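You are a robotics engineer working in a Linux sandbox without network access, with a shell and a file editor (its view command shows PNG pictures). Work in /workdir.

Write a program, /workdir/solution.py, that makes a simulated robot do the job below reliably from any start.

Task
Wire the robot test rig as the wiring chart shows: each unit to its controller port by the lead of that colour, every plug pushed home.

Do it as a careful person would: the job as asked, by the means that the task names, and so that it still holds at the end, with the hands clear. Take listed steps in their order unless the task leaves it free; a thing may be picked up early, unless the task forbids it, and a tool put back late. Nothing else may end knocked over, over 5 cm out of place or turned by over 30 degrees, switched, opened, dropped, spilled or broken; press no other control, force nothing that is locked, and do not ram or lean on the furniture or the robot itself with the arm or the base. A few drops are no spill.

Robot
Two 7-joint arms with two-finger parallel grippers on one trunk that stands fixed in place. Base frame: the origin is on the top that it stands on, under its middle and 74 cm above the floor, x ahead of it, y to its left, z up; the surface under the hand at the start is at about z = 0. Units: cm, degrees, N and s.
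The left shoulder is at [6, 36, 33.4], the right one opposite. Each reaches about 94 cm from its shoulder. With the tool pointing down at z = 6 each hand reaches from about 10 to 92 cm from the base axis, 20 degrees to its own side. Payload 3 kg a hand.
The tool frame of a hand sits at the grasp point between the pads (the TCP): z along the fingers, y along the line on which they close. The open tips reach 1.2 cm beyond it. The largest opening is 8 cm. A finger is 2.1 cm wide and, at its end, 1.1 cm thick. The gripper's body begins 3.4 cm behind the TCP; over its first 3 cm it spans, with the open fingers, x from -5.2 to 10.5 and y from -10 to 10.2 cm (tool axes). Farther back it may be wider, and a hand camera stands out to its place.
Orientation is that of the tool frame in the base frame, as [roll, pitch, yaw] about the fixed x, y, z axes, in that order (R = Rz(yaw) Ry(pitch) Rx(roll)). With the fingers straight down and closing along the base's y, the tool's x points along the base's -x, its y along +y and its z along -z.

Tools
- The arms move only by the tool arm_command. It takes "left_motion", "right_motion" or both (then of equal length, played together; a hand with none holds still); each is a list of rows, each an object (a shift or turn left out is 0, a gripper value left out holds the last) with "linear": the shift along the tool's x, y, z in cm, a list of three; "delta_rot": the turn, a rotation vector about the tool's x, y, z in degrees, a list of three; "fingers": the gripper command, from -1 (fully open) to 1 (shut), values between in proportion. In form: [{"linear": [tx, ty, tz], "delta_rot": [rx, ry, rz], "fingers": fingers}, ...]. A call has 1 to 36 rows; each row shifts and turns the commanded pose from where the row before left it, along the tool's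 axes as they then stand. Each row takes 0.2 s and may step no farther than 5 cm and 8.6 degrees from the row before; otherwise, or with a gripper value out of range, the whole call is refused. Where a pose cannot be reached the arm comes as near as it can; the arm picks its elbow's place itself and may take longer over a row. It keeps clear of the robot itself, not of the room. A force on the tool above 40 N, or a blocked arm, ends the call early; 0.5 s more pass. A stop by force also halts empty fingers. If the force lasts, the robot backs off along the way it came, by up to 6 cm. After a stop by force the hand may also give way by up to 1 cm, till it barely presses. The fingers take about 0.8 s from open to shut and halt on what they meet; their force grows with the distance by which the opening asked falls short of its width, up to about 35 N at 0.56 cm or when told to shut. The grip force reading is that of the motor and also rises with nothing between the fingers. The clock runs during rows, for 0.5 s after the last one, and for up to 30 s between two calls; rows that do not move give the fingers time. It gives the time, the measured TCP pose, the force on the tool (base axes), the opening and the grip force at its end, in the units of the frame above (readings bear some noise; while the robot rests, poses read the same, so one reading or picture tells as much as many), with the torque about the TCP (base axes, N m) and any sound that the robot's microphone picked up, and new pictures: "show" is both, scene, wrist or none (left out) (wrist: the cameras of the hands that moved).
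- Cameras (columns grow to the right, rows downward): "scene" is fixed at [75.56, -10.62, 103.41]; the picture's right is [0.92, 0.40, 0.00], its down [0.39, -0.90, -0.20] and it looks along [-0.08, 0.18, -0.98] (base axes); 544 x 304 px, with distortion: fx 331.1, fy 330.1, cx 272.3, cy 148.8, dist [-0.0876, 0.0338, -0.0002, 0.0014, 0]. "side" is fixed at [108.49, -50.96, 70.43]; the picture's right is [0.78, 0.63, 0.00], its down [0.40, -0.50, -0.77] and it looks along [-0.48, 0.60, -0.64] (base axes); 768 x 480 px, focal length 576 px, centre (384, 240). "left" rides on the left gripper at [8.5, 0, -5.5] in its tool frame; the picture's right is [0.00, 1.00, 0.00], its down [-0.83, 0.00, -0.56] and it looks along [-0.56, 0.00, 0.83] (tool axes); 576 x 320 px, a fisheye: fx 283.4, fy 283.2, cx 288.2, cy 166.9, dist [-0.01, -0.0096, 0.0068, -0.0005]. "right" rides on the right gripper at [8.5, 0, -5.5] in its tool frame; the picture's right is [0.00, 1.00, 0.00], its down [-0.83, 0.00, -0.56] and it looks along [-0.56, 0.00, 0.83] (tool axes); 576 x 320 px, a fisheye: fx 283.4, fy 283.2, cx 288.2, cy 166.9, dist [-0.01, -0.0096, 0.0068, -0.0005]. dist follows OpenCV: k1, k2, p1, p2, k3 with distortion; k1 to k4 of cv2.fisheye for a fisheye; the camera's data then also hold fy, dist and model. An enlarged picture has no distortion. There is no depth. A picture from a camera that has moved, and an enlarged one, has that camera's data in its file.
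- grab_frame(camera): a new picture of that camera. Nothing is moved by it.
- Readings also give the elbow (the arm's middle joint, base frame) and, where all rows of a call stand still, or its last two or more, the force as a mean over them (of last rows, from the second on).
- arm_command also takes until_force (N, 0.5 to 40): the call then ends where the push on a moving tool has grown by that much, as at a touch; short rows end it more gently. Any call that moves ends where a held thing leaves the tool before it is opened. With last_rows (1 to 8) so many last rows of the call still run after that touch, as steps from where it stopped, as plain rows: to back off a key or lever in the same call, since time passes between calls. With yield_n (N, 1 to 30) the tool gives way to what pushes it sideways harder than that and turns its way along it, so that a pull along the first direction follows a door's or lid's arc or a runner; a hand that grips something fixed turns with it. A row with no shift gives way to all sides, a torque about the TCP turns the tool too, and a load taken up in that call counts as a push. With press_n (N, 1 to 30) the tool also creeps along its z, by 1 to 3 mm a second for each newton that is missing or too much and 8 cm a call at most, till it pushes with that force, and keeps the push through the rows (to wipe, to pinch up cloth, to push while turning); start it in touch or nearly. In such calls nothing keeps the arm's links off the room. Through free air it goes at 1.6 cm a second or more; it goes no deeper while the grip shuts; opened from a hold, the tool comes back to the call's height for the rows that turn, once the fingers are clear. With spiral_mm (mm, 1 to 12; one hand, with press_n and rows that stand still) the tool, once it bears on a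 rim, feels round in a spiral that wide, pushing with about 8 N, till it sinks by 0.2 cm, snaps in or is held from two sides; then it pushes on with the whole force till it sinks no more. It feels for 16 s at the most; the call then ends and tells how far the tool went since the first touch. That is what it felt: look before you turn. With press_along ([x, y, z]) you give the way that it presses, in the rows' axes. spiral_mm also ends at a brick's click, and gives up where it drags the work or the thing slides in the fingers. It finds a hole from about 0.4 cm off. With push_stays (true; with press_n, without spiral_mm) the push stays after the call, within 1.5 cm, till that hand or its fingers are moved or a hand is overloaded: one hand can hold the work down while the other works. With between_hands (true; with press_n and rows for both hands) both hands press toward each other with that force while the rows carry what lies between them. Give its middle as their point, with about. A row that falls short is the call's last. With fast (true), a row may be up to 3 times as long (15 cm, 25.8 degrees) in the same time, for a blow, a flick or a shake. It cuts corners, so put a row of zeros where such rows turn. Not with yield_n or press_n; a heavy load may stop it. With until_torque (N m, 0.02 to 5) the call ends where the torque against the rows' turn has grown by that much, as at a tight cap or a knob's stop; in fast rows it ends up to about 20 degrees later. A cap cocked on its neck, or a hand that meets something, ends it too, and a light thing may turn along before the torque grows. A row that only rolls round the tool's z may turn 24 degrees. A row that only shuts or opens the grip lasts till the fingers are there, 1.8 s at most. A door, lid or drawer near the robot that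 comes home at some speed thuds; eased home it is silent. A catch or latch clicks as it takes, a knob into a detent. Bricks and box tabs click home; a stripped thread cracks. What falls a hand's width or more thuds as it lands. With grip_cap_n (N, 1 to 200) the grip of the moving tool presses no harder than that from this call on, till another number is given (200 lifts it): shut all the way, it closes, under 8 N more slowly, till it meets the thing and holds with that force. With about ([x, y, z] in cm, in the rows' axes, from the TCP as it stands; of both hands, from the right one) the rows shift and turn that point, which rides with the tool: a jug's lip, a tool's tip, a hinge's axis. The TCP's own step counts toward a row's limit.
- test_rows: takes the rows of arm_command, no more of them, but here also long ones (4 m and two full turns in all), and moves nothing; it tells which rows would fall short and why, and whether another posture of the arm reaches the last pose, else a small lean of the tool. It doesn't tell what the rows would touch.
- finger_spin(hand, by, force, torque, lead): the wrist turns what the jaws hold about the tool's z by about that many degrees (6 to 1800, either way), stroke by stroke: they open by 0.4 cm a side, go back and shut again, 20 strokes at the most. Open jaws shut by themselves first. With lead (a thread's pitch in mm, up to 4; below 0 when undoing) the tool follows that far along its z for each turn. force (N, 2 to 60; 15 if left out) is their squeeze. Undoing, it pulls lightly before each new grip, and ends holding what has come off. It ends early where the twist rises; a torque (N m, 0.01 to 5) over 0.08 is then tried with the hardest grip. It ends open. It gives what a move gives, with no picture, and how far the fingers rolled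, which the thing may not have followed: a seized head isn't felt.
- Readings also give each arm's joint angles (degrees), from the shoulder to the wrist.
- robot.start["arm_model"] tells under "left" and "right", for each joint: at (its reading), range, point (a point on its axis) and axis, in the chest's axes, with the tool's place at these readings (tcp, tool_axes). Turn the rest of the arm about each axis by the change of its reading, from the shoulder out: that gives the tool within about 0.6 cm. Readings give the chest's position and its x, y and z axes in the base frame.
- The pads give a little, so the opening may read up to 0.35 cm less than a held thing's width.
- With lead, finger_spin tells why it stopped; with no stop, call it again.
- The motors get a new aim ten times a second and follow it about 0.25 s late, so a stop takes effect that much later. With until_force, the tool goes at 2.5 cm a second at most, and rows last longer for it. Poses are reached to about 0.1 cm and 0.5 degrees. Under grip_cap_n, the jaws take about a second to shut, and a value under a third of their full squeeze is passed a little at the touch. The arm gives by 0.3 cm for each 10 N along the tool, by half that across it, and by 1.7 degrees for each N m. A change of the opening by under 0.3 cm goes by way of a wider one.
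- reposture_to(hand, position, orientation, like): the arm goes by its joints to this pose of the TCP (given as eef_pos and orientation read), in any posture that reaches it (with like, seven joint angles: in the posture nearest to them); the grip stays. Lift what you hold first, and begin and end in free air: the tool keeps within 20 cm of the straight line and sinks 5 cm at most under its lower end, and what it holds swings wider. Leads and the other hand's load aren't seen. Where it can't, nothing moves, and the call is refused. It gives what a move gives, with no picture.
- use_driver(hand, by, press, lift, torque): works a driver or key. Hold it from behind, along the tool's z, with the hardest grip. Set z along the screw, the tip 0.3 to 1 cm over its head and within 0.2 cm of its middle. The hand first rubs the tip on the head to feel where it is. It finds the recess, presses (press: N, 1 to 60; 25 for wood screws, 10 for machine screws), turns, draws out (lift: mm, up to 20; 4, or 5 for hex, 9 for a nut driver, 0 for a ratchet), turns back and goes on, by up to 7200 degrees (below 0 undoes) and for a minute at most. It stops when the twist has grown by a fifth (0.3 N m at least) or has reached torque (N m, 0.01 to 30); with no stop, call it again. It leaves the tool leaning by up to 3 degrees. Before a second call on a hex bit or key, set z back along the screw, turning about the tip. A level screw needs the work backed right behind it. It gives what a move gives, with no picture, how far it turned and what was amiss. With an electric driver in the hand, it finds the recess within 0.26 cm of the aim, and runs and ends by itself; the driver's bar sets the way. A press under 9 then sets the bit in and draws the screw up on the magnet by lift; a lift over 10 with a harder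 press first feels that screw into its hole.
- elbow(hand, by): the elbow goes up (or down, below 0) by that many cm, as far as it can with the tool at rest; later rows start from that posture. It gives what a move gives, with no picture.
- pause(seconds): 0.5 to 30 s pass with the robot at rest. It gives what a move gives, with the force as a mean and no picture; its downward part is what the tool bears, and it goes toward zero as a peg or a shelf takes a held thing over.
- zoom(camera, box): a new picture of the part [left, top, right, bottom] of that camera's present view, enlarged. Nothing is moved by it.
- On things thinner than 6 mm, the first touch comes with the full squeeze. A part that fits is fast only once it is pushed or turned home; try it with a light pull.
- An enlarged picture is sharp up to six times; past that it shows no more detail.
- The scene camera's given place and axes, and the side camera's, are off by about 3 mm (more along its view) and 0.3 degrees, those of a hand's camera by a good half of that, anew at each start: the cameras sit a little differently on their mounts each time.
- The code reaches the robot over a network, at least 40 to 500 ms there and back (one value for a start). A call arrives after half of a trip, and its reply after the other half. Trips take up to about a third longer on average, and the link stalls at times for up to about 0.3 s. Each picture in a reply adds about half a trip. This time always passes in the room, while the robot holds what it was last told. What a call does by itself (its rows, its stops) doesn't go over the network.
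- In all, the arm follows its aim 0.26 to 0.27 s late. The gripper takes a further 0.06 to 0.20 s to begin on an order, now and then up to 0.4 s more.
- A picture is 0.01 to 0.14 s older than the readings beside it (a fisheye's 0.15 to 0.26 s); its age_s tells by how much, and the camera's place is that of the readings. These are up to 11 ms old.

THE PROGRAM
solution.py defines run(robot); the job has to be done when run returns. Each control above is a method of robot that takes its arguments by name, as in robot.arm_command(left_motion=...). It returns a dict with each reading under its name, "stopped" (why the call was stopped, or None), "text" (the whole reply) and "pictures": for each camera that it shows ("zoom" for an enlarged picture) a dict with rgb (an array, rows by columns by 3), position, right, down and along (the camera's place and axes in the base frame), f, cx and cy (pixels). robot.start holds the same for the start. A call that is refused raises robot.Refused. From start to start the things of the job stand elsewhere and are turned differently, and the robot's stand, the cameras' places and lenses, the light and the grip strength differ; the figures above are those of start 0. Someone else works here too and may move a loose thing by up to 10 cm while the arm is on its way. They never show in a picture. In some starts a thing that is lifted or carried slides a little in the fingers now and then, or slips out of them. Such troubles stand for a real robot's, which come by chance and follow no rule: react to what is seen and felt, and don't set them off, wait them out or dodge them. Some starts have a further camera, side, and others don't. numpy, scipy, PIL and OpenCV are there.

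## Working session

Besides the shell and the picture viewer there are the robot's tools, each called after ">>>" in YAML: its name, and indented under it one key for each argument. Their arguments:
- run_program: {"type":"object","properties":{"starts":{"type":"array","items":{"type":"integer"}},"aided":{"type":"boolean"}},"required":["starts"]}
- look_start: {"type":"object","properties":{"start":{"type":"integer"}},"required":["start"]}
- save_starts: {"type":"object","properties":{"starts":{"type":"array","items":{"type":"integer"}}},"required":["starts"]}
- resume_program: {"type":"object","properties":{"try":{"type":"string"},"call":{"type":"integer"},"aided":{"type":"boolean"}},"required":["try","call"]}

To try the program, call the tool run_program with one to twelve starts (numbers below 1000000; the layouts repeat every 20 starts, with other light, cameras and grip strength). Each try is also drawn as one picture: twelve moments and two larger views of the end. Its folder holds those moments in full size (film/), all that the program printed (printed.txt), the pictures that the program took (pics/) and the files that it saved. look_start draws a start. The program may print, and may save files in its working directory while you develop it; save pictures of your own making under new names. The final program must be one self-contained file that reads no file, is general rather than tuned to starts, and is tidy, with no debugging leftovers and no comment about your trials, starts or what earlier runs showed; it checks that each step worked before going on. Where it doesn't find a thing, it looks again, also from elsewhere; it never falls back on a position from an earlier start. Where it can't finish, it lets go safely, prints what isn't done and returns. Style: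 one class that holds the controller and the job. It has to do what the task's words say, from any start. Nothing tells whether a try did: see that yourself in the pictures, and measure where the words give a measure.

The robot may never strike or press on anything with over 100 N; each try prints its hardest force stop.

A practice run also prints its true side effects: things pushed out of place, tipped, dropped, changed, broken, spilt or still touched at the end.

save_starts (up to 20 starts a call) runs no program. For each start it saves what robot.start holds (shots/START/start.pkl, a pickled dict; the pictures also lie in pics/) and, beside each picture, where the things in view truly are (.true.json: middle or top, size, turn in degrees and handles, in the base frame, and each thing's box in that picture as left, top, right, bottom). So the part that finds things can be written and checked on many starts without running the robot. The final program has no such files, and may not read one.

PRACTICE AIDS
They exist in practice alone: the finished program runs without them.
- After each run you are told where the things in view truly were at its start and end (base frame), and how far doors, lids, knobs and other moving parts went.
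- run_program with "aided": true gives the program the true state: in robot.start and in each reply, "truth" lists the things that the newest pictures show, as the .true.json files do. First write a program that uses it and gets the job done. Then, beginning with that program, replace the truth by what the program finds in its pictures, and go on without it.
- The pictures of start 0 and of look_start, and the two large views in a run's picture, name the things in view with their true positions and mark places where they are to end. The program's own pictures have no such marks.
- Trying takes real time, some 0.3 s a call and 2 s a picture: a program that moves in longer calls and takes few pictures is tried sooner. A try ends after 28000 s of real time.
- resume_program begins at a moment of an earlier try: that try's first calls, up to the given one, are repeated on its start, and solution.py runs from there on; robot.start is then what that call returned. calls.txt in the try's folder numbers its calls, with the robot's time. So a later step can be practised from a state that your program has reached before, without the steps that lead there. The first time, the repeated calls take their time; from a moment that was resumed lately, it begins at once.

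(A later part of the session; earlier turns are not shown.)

>>> run_program:
  starts: [320,322,324,326,328,331,332,336,337,338]

```text
start 320: the program ran to its end; ended at 1302 s after 433 calls; force stops 0; side effects: none; picture: runs/028_start320/film.png
truly, at the start (base frame, cm): red lead middle [68.6, 10.0, 0.3]; red plug middle [58.3, 6.7, 0.7], turned 94.0 degrees; red plug middle [57.1, 12.6, 0.7], turned 87.0 degrees; yellow lead middle [64.8, -23.8, 0.3]; yellow plug middle [54.2, -19.5, 0.7], turned 58.0 degrees; yellow plug middle [57.8, -15.2, 0.7], turned 53.0 degrees; blue lead middle [61.0, 13.4, 0.4]; blue plug middle [52.5, 5.8, 0.6], turned 114.0 degrees; blue plug middle [48.6, 13.8, 0.6], turned 97.0 degrees; white lead middle [66.4, -7.0, 0.3]; white plug middle [55.1, -4.9, 0.7], turned 65.0 degrees; white plug middle [57.6, 0.4, 0.7], turned 65.0 degrees; green lead middle [67.6, 34.4, 0.3]; green plug middle [57.5, 29.6, 0.7], turned 101.0 degrees; green plug middle [56.4, 35.3, 0.7], turned 101.0 degrees; purple lead middle [65.1, -29.5, 0.4]
truly, at the end (base frame, cm): red lead middle [56.8, -17.6, 1.4]; red plug middle [47.3, -28.6, 2.8], turned 90.0 degrees; red plug middle [47.3, -6.5, 2.8], turned 89.0 degrees; yellow lead middle [57.0, -10.4, 1.6]; yellow plug middle [47.3, -20.8, 2.8], turned 90.0 degrees; yellow plug middle [47.4, 0.3, 2.9], turned 90.0 degrees; blue lead middle [57.1, -2.8, 1.5]; blue plug middle [47.1, -13.0, 2.8], turned 90.0 degrees; blue plug middle [47.1, 7.1, 2.8], turned 90.0 degrees; white lead middle [57.1, 6.9, 1.3]; white plug middle [47.1, -3.1, 2.8], turned 90.0 degrees; white plug middle [47.1, 17.0, 2.8], turned 90.0 degrees; green lead middle [57.0, 14.2, 1.4];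 green plug middle [47.3, 3.7, 2.8], turned 90.0 degrees; green plug middle [47.3, 24.8, 2.8], turned 89.0 degrees; purple lead middle [56.8, 21.6, 1.5]
All twelve plugs are home.

start 322: the program ran to its end; ended at 1287 s after 469 calls; force stops 0; side effects: none; picture: runs/028_start322/film.png
truly, at the start (base frame, cm): red lead middle [67.1, 9.3, 0.4]; red plug middle [57.0, 4.6, 0.6], turned 101.0 degrees; red plug middle [55.7, 10.2, 0.6], turned 98.0 degrees; yellow lead middle [64.2, -21.1, 0.4]; yellow plug middle [53.4, -17.7, 0.7], turned 57.0 degrees; yellow plug middle [56.6, -12.8, 0.6], turned 57.0 degrees; blue lead middle [72.1, 13.5, 0.4]; blue plug middle [60.7, 15.4, 0.7], turned 69.0 degrees; blue plug middle [63.1, 20.7, 0.7], turned 65.0 degrees; white lead middle [67.9, -3.4, 0.3]; white plug middle [56.8, -6.5, 0.7], turned 91.0 degrees; white plug middle [56.7, -0.7, 0.7], turned 91.0 degrees; green lead middle [77.0, 28.5, 0.1]; green plug middle [66.0, 26.4, 0.7], turned 86.0 degrees; green plug middle [66.3, 32.1, 0.7], turned 86.0 degrees; purple lead middle [72.7, -25.2, 0.3]
truly, at the end (base frame, cm): red lead middle [56.8, -17.6, 1.6]; red plug middle [47.3, -28.6, 2.8], turned 90.0 degrees; red plug middle [47.4, -6.5, 2.9], turned 90.0 degrees; yellow lead middle [57.0, -10.3, 1.4]; yellow plug middle [47.3, -20.8, 2.8], turned 90.0 degrees; yellow plug middle [47.3, 0.3, 2.8], turned 90.0 degrees; blue lead middle [57.2, -2.8, 1.7]; blue plug middle [47.1, -13.0, 2.8], turned 90.0 degrees; blue plug middle [47.1, 7.1, 2.8], turned 90.0 degrees; white lead middle [57.1, 6.9, 1.2]; white plug middle [47.1, -3.1, 2.8], turned 90.0 degrees; white plug middle [47.1, 17.0, 2.8], turned 90.0 degrees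; green lead middle [57.0, 14.2, 1.4]; green plug middle [47.3, 3.7, 2.8], turned 91.0 degrees; green plug middle [47.4, 24.8, 2.8], turned 90.0 degrees; purple lead middle [56.9, 21.6, 1.5]
All twelve plugs are home.

start 324: the program ran to its end; ended at 1353 s after 492 calls; force stops 0; side effects: none; picture: runs/028_start324/film.png
truly, at the start (base frame, cm): red lead middle [61.2, 11.1, 0.3]; red plug middle [50.4, 7.7, 0.7], turned 93.0 degrees; red plug middle [50.2, 13.5, 0.7], turned 93.0 degrees; yellow lead middle [62.9, -21.5, 0.4]; yellow plug middle [51.9, -19.4, 0.6], turned 64.0 degrees; yellow plug middle [54.2, -14.1, 0.7], turned 65.0 degrees; blue lead middle [61.3, 22.8, 0.4]; blue plug middle [50.0, 18.9, 0.6], turned 99.0 degrees; blue plug middle [50.5, 24.9, 0.7], turned 97.0 degrees; white lead middle [67.3, -3.3, 0.3]; white plug middle [55.8, -4.2, 0.7], turned 80.0 degrees; white plug middle [56.8, 1.5, 0.7], turned 80.0 degrees; green lead middle [70.2, 27.4, 0.3]; green plug middle [58.9, 26.8, 0.7], turned 76.0 degrees; green plug middle [60.5, 33.6, 0.7], turned 73.0 degrees; purple lead middle [64.5, -24.0, 0.5]
truly, at the end (base frame, cm): red lead middle [56.8, -17.6, 1.5]; red plug middle [47.3, -28.6, 2.8], turned 91.0 degrees; red plug middle [47.3, -6.5, 2.8], turned 89.0 degrees; yellow lead middle [57.0, -10.4, 1.5]; yellow plug middle [47.3, -20.8, 2.8], turned 90.0 degrees; yellow plug middle [47.3, 0.3, 2.8], turned 90.0 degrees; blue lead middle [57.1, -2.8, 1.6]; blue plug middle [47.1, -13.0, 2.8], turned 90.0 degrees; blue plug middle [47.1, 7.1, 2.8], turned 90.0 degrees; white lead middle [57.1, 6.9, 1.3]; white plug middle [47.1, -3.1, 2.8], turned 90.0 degrees; white plug middle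 [47.1, 17.0, 2.8], turned 90.0 degrees; green lead middle [57.0, 14.2, 1.5]; green plug middle [47.3, 3.7, 2.8], turned 91.0 degrees; green plug middle [47.3, 24.8, 2.8], turned 90.0 degrees; purple lead middle [56.8, 21.6, 1.7]
All twelve plugs are home.

start 326: the program ran to its end; ended at 1215 s after 446 calls; force stops 0; side effects: none; picture: runs/028_start326/film.png
truly, at the start (base frame, cm): red lead middle [71.1, -0.1, 0.4]; red plug middle [60.8, -3.7, 0.7], turned 93.0 degrees; red plug middle [59.8, 1.8, 0.7], turned 95.0 degrees; yellow lead middle [65.5, -22.1, 0.4]; yellow plug middle [54.4, -24.8, 0.7], turned 88.0 degrees; yellow plug middle [54.8, -19.1, 0.7], turned 89.0 degrees; blue lead middle [61.5, 6.2, 0.3]; blue plug middle [51.3, 0.3, 0.7], turned 100.0 degrees; blue plug middle [50.4, 6.0, 0.7], turned 100.0 degrees; white lead middle [60.4, -4.0, 0.3]; white plug middle [50.6, -10.2, 0.7], turned 108.0 degrees; white plug middle [48.9, -4.6, 0.7], turned 107.0 degrees; green lead middle [65.4, 26.9, 0.3]; green plug middle [54.2, 25.9, 0.7], turned 80.0 degrees; green plug middle [55.2, 31.6, 0.7], turned 80.0 degrees; purple lead middle [67.2, -25.5, 0.4]
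truly, at the end (base frame, cm): red lead middle [56.8, -22.6, 1.6]; red plug middle [47.4, -33.6, 2.9], turned 90.0 degrees; red plug middle [47.3, -11.5, 2.8], turned 89.0 degrees; yellow lead middle [57.0, -15.4, 1.4]; yellow plug middle [47.3, -25.8, 2.8], turned 90.0 degrees; yellow plug middle [47.3, -4.7, 2.8], turned 89.0 degrees; blue lead middle [57.1, -7.5, 1.4]; blue plug middle [47.1, -18.0, 2.8], turned 90.0 degrees; blue plug middle [47.1, 2.1, 2.8], turned 90.0 degrees; white lead middle [57.2, 2.2, 1.9]; white plug middle [47.1, -8.1, 2.8], turned 91.0 degrees; white plug middle [47.1, 12.0, 2.8], turned 90.0 degrees; green lead middle [56.9, 9.3, 1.3]; green plug middle [47.3, -1.3, 2.8], turned 91.0 degrees; green plug middle [47.3, 19.8, 2.8], turned 90.0 degrees; purple lead middle [56.9, 16.6, 1.7]
All twelve plugs are home.

start 328: the program ran to its end; ended at 1628 s after 575 calls; force stops 1, the hardest at 40 N; side effects: none; picture: runs/028_start328/film.png
truly, at the start (base frame, cm): red lead middle [60.9, -2.5, 0.3]; red plug middle [49.6, -2.3, 0.7], turned 74.0 degrees; red plug middle [51.2, 3.3, 0.7], turned 74.0 degrees; yellow lead middle [59.2, -22.5, 0.3]; yellow plug middle [47.5, -24.7, 0.7], turned 90.0 degrees; yellow plug middle [49.1, -19.1, 0.7], turned 90.0 degrees; blue lead middle [56.6, 7.9, 0.3]; blue plug middle [45.1, 7.6, 0.7], turned 77.0 degrees; blue plug middle [46.5, 13.3, 0.7], turned 77.0 degrees; white lead middle [64.8, -13.8, 0.3]; white plug middle [54.6, -14.9, 0.7], turned 75.0 degrees; white plug middle [53.3, -9.1, 0.7], turned 74.0 degrees; green lead middle [54.4, 17.2, 0.3]; green plug middle [43.4, 20.1, 0.7], turned 61.0 degrees; green plug middle [46.3, 25.1, 0.7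], turned 61.0 degrees; purple lead middle [63.2, -33.1, 0.5]
truly, at the end (base frame, cm): red lead middle [51.8, -22.7, 1.5]; red plug middle [42.3, -33.6, 2.8], turned 90.0 degrees; red plug middle [42.3, -11.5, 2.8], turned 89.0 degrees; yellow lead middle [52.0, -15.4, 1.3]; yellow plug middle [42.3, -25.8, 2.8], turned 90.0 degrees; yellow plug middle [42.3, -4.7, 2.8], turned 89.0 degrees; blue lead middle [52.2, -8.1, 1.6]; blue plug middle [42.1, -18.0, 2.8], turned 90.0 degrees; blue plug middle [42.1, 2.1, 2.8], turned 89.0 degrees; white lead middle [52.2, 1.9, 1.4]; white plug middle [42.1, -8.1, 2.8], turned 90.0 degrees; white plug middle [42.1, 12.0, 2.8], turned 90.0 degrees; green lead middle [52.0, 9.2, 1.3]; green plug middle [42.3, -1.3, 2.8], turned 91.0 degrees; green plug middle [42.4, 19.8, 2.8], turned 89.0 degrees; purple lead middle [51.8, 16.6, 1.9]
All twelve plugs are home.

start 331: the program ran to its end; ended at 1166 s after 417 calls; force stops 0; side effects: none; picture: runs/028_start331/film.png
truly, at the start (base frame, cm): red lead middle [59.0, -2.5, 0.3]; red plug middle [47.7, -2.2, 0.7], turned 74.0 degrees; red plug middle [49.1, 2.3, 0.7], turned 81.0 degrees; yellow lead middle [65.5, -12.5, 0.2]; yellow plug middle [54.7, -15.9, 0.7], turned 93.0 degrees; yellow plug middle [54.5, -10.1, 0.7], turned 93.0 degrees; blue lead middle [53.7, 6.0, 0.3]; blue plug middle [42.2, 5.8, 0.7], turned 78.0 degrees; blue plug middle [43.6, 11.4, 0.7], turned 76.0 degrees; white lead middle [55.4, -13.2, 0.5]; white plug middle [44.1, -11.9, 0.7], turned 68.0 degrees; white plug middle [46.2, -6.5, 0.7], turned 68.0 degrees; green lead middle [56.6, 30.0, 0.3]; green plug middle [47.9, 22.8, 0.7], turned 115.0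 degrees; green plug middle [45.4, 28.1, 0.7], turned 115.0 degrees; purple lead middle [64.4, -23.8, 0.3]
truly, at the end (base frame, cm): red lead middle [46.8, -22.5, 1.4]; red plug middle [37.3, -33.6, 2.8], turned 90.0 degrees; red plug middle [37.3, -11.5, 2.8], turned 89.0 degrees; yellow lead middle [47.0, -15.1, 1.6]; yellow plug middle [37.3, -25.8, 2.8], turned 91.0 degrees; yellow plug middle [37.3, -4.7, 2.8], turned 90.0 degrees; blue lead middle [47.1, -7.9, 1.5]; blue plug middle [37.1, -18.0, 2.8], turned 90.0 degrees; blue plug middle [37.1, 2.1, 2.8], turned 90.0 degrees; white lead middle [47.1, 1.9, 1.3]; white plug middle [37.1, -8.1, 2.8], turned 90.0 degrees; white plug middle [37.1, 12.0, 2.8], turned 89.0 degrees; green lead middle [46.9, 9.2, 1.3]; green plug middle [37.3, -1.3, 2.8], turned 90.0 degrees; green plug middle [37.3, 19.8, 2.8], turned 89.0 degrees; purple lead middle [46.8, 16.4, 1.6]
All twelve plugs are home.

start 332: the program ran to its end; ended at 1311 s after 452 calls; force stops 0; side effects: none; picture: runs/028_start332/film.png
truly, at the start (base frame, cm): red lead middle [50.0, -4.4, 0.4]; red plug middle [39.3, -1.6, 0.7], turned 62.0 degrees; red plug middle [41.8, 3.5, 0.7], turned 60.0 degrees; yellow lead middle [52.0, -21.4, 0.3]; yellow plug middle [41.1, -24.4, 0.7], turned 91.0 degrees; yellow plug middle [41.1, -18.6, 0.7], turned 91.0 degrees; blue lead middle [52.1, 9.2, 0.3]; blue plug middle [41.0, 12.2, 0.7], turned 60.0 degrees; blue plug middle [43.9, 17.2, 0.7], turned 60.0 degrees; white lead middle [57.7, -5.4, 0.4]; white plug middle [47.4, -9.4, 0.7], turned 95.0 degrees; white plug middle [46.0, -4.5, 1.1], turned 99.0 degrees; green lead middle [58.5, 29.0, 0.3]; green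 plug middle [48.0, 24.9, 0.7], turned 96.0 degrees; green plug middle [47.3, 30.7, 0.7], turned 96.0 degrees; purple lead middle [54.2, -37.8, 0.3]
truly, at the end (base frame, cm): red lead middle [46.8, -22.6, 1.5]; red plug middle [37.3, -33.6, 2.8], turned 90.0 degrees; red plug middle [37.3, -11.5, 2.8], turned 90.0 degrees; yellow lead middle [47.0, -15.2, 1.3]; yellow plug middle [37.3, -25.8, 2.8], turned 91.0 degrees; yellow plug middle [37.3, -4.7, 2.8], turned 90.0 degrees; blue lead middle [47.1, -7.8, 1.5]; blue plug middle [37.1, -18.0, 2.8], turned 90.0 degrees; blue plug middle [37.1, 2.1, 2.8], turned 90.0 degrees; white lead middle [47.2, 1.9, 1.6]; white plug middle [37.1, -8.1, 2.8], turned 91.0 degrees; white plug middle [37.1, 12.0, 2.8], turned 90.0 degrees; green lead middle [46.9, 9.1, 1.3]; green plug middle [37.3, -1.3, 2.8], turned 90.0 degrees; green plug middle [37.3, 19.8, 2.8], turned 90.0 degrees; purple lead middle [46.9, 16.5, 1.5]
All twelve plugs are home.

start 336: the program ran to its end; ended at 1466 s after 440 calls; force stops 0; side effects: none; picture: runs/028_start336/film.png
truly, at the start (base frame, cm): red lead middle [65.2, 15.2, 0.6]; red plug middle [56.9, 21.4, 0.8], turned -117.0 degrees; red plug middle [57.5, 23.1, 0.6], turned -144.0 degrees; yellow lead middle [61.2, -1.1, 0.3]; yellow plug middle [51.8, -7.4, 0.7], turned 109.0 degrees; yellow plug middle [49.9, -2.0, 0.7], turned 109.0 degrees; blue lead middle [63.6, 31.9, 0.3]; blue plug middle [53.4, 27.8, 0.7], turned 105.0 degrees; blue plug middle [51.9, 33.4, 0.7], turned 105.0 degrees; white lead middle [63.9, 9.2, 0.3]; white plug middle [54.1, 3.1, 0.7], turned 109.0 degrees; white plug middle [52.9, 7.5, 0.7], turned 115.0 degrees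; green lead middle [75.3, 35.6, 0.2]; green plug middle [64.1, 37.5, 0.7], turned 66.0 degrees; green plug middle [66.5, 42.8, 0.7], turned 66.0 degrees; purple lead middle [70.9, -18.3, 0.3]
truly, at the end (base frame, cm): red lead middle [56.8, -7.4, 1.8]; red plug middle [47.3, 3.5, 2.8], turned -91.0 degrees; red plug middle [47.3, -18.6, 2.8], turned -90.0 degrees; yellow lead middle [57.0, -0.3, 1.4]; yellow plug middle [47.4, -10.8, 2.8], turned 90.0 degrees; yellow plug middle [47.3, 10.3, 2.8], turned 89.0 degrees; blue lead middle [57.1, 6.6, 1.4]; blue plug middle [47.1, -3.0, 2.8], turned 91.0 degrees; blue plug middle [47.1, 17.1, 2.8], turned 90.0 degrees; white lead middle [57.1, 17.0, 1.5]; white plug middle [47.1, 6.9, 2.8], turned 91.0 degrees; white plug middle [47.1, 27.0, 2.8], turned 90.0 degrees; green lead middle [57.0, 24.3, 1.6]; green plug middle [47.3, 13.7, 2.8], turned 91.0 degrees; green plug middle [47.3, 34.8, 2.8], turned 90.0 degrees; purple lead middle [56.8, 31.5, 1.3]
All twelve plugs are home.

start 337: the program ran to its end; ended at 1556 s after 515 calls; force stops 0; side effects: none; picture: runs/028_start337/film.png
truly, at the start (base frame, cm): red lead middle [65.3, 1.3, 0.4]; red plug middle [54.9, 0.3, 0.7], turned 77.0 degrees; red plug middle [54.2, 6.4, 0.7], turned 76.0 degrees; yellow lead middle [61.7, -17.3, 0.3]; yellow plug middle [53.0, -24.6, 0.7], turned 115.0 degrees; yellow plug middle [50.5, -19.4, 0.7], turned 115.0 degrees; blue lead middle [73.3, 4.4, 0.4]; blue plug middle [62.0, 3.0, 0.7], turned 83.0 degrees; blue plug middle [62.6, 8.8, 0.7], turned 81.0 degrees; white lead middle [63.3, -5.8, 0.4]; white plug middle [53.6, -12.9, 0.7], turned 117.0 degrees; white plug middle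 [52.4, -7.0, 0.7], turned 115.0 degrees; green lead middle [61.5, 23.1, 0.3]; green plug middle [50.3, 24.0, 0.7], turned 71.0 degrees; green plug middle [52.2, 29.4, 0.7], turned 71.0 degrees; purple lead middle [68.4, -37.2, 0.3]
truly, at the end (base frame, cm): red lead middle [56.8, -22.7, 1.6]; red plug middle [47.3, -33.6, 2.8], turned 90.0 degrees; red plug middle [47.3, -11.5, 2.8], turned 90.0 degrees; yellow lead middle [57.0, -15.4, 1.3]; yellow plug middle [47.3, -25.8, 2.8], turned 90.0 degrees; yellow plug middle [47.3, -4.7, 2.8], turned 89.0 degrees; blue lead middle [57.1, -7.6, 1.5]; blue plug middle [47.1, -18.0, 2.8], turned 90.0 degrees; blue plug middle [47.1, 2.1, 2.8], turned 90.0 degrees; white lead middle [57.2, 1.9, 1.6]; white plug middle [47.1, -8.1, 2.8], turned 90.0 degrees; white plug middle [47.1, 12.0, 2.8], turned 90.0 degrees; green lead middle [57.0, 9.3, 1.3]; green plug middle [47.3, -1.3, 2.8], turned 91.0 degrees; green plug middle [47.3, 19.8, 2.8], turned 90.0 degrees; purple lead middle [56.8, 16.6, 1.4]
All twelve plugs are home.

start 338: the program ran to its end; ended at 1325 s after 444 calls; force stops 0; side effects: none; picture: runs/028_start338/film.png
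truly, at the start (base frame, cm): red lead middle [60.7, 3.0, 0.4]; red plug middle [49.1, 3.9, 0.7], turned 69.0 degrees; red plug middle [51.7, 9.3, 0.6], turned 74.0 degrees; yellow lead middle [60.6, -12.9, 0.3]; yellow plug middle [49.9, -16.4, 0.7], turned 93.0 degrees; yellow plug middle [49.6, -10.6, 0.7], turned 93.0 degrees; blue lead middle [68.0, 17.2, 0.3]; blue plug middle [56.6, 18.5, 0.7], turned 69.0 degrees; blue plug middle [58.7, 23.9, 0.7], turned 69.0 degrees; white lead middle [64.1, -0.1, 0.3]; white plug middle [54.5, -6.6, 0.7], turned 109.0 degrees; white plug middle [52.8, -1.0, 0.7], turned 107.0 degrees; green lead middle [62.0, 30.6, 0.3]; green plug middle [51.3, 27.2, 0.7], turned 92.0 degrees; green plug middle [51.0, 33.0, 0.7], turned 92.0 degrees; purple lead middle [60.9, -26.0, 0.3]
truly, at the end (base frame, cm): red lead middle [56.8, -17.6, 1.5]; red plug middle [47.3, -28.6, 2.8], turned 90.0 degrees; red plug middle [47.3, -6.5, 2.8], turned 90.0 degrees; yellow lead middle [57.0, -10.4, 1.3]; yellow plug middle [47.4, -20.8, 2.8], turned 90.0 degrees; yellow plug middle [47.3, 0.3, 2.8], turned 89.0 degrees; blue lead middle [57.1, -3.0, 1.3]; blue plug middle [47.1, -13.0, 2.8], turned 90.0 degrees; blue plug middle [47.1, 7.1, 2.8], turned 90.0 degrees; white lead middle [57.2, 7.0, 1.6]; white plug middle [47.1, -3.1, 2.8], turned 90.0 degrees; white plug middle [47.1, 17.0, 2.8], turned 90.0 degrees; green lead middle [57.0, 14.2, 1.4]; green plug middle [47.3, 3.7, 2.8], turned 91.0 degrees; green plug middle [47.4, 24.8, 2.8], turned 90.0 degrees; purple lead middle [56.9, 21.6, 1.5]
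All twelve plugs are home.
```

```bash
cd /workdir; ls runs/028_start328 | head; head -5 runs/028_start328/calls.txt | cut -c1-250; grep -n -i "stop" runs/028_start328/calls.txt | sed -E 's/^[0-9]+://' | grep -v "changed by as much" | cut -c1-220 | head -40
```

```text
calls.txt
film
film.png
pics
printed.txt
solution.py
1 6.1 s arm_command
2 6.2 s grab_frame
3 6.4 s grab_frame
4 8.7 s arm_command
5 8.9 s zoom
```

View /workdir/runs/028_start328/film.png

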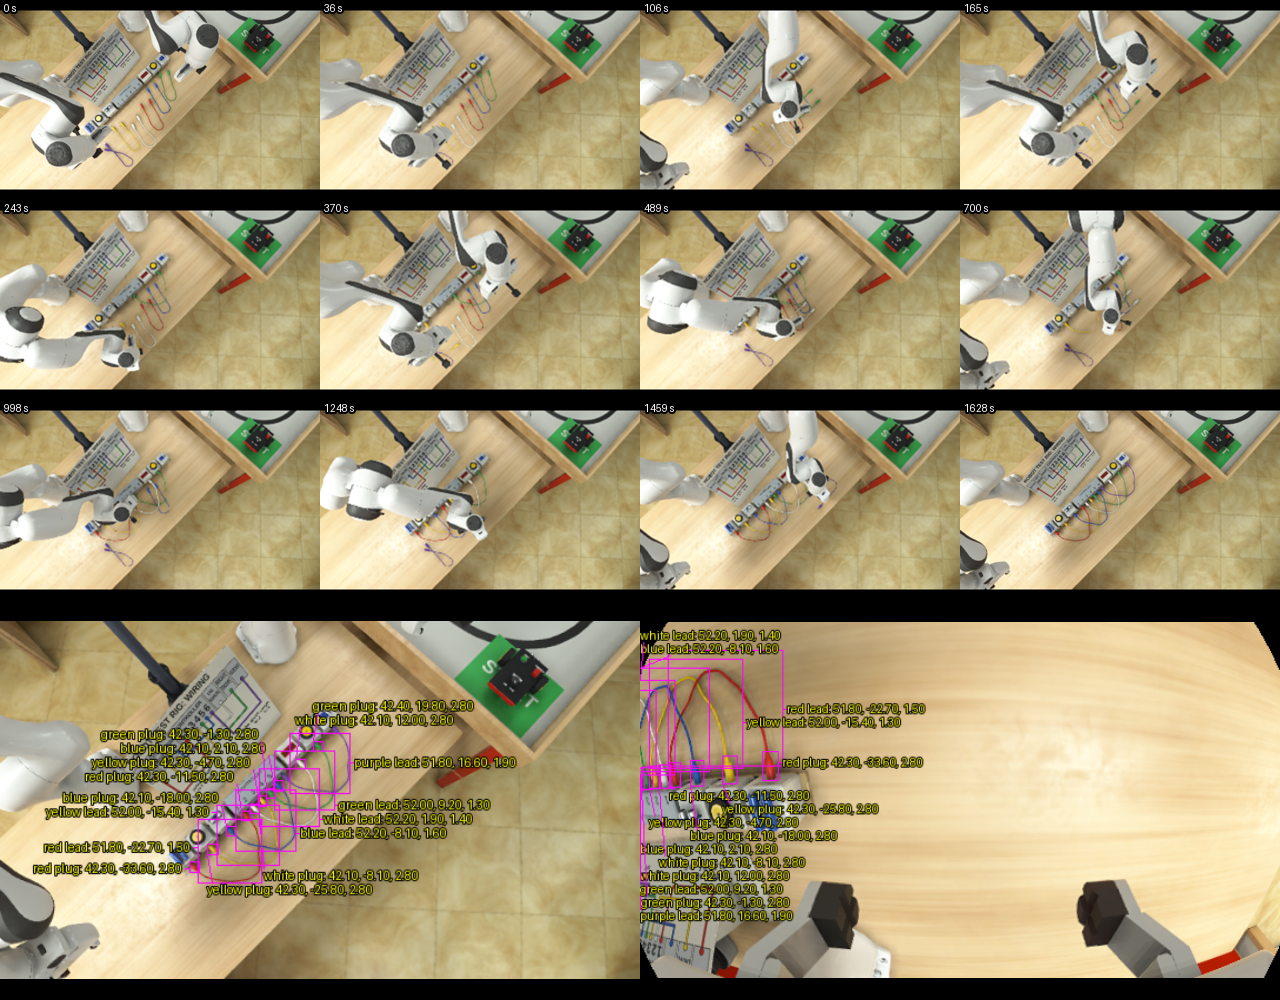

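```bash
cd /workdir && cat > tmp/pp.py <<'E'
import sys,glob,cv2,numpy as np
rows=[]
for r in sorted(glob.glob(f'runs/{sys.argv[1]}_*')):
    F=sorted(glob.glob(r+'/pics/*.png'))
    ims=[cv2.resize(cv2.imread(F[i]),(260,260),interpolation=cv2.INTER_AREA) for i in (-4,-1)]
    im=np.vstack(ims); cv2.putText(im,r[-3:],(4,24),0,0.8,(0,0,255),2); rows.append(im)
while len(rows)%5: rows.append(0*rows[0])
cv2.imwrite('tmp/m.jpg',np.vstack([np.hstack(rows[i:i+5]) for i in range(0,len(rows),5)]))
E
python3 tmp/pp.py 028
```

```text
(no output)
```

View /workdir/tmp/m.jpg

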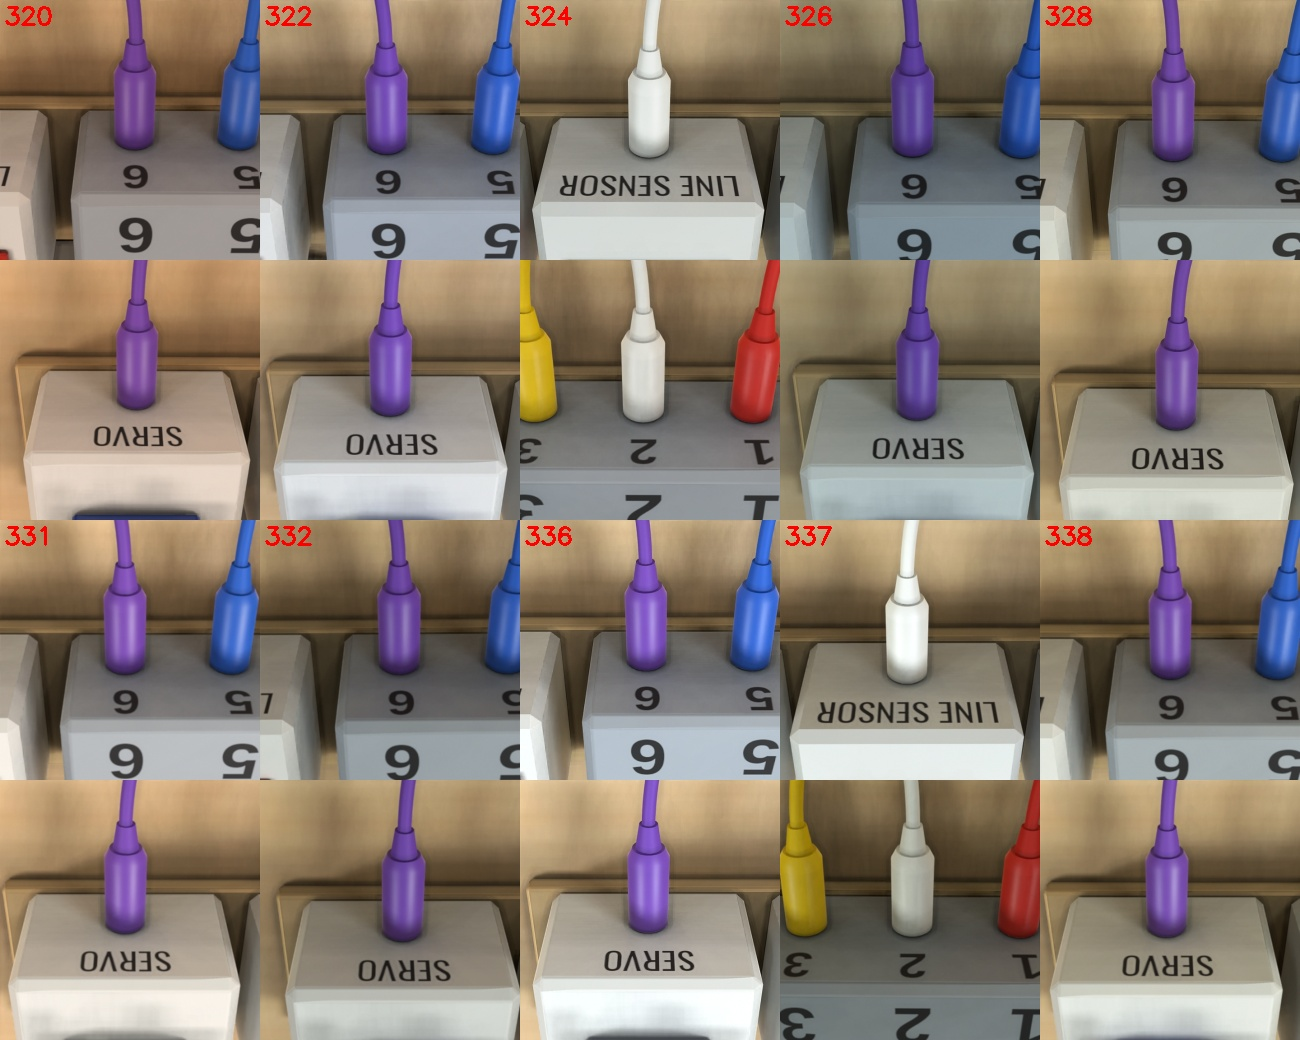

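```bash
cd /workdir && python3 - <<'E'
import glob,cv2,numpy as np
ims=[]
for r in ('324','337'):
    F=sorted(glob.glob(f'runs/028_start{r}/pics/*.png'))
    for i in (-5,-2):
        im=cv2.resize(cv2.imread(F[i]),(260,260),interpolation=cv2.INTER_AREA); cv2.putText(im,r,(4,24),0,0.8,(0,0,255),2); ims.append(im)
cv2.imwrite('tmp/m.jpg',np.hstack(ims))
E
cmp solution.py tmp/solution_v10.py && echo same
```

```text
same
```

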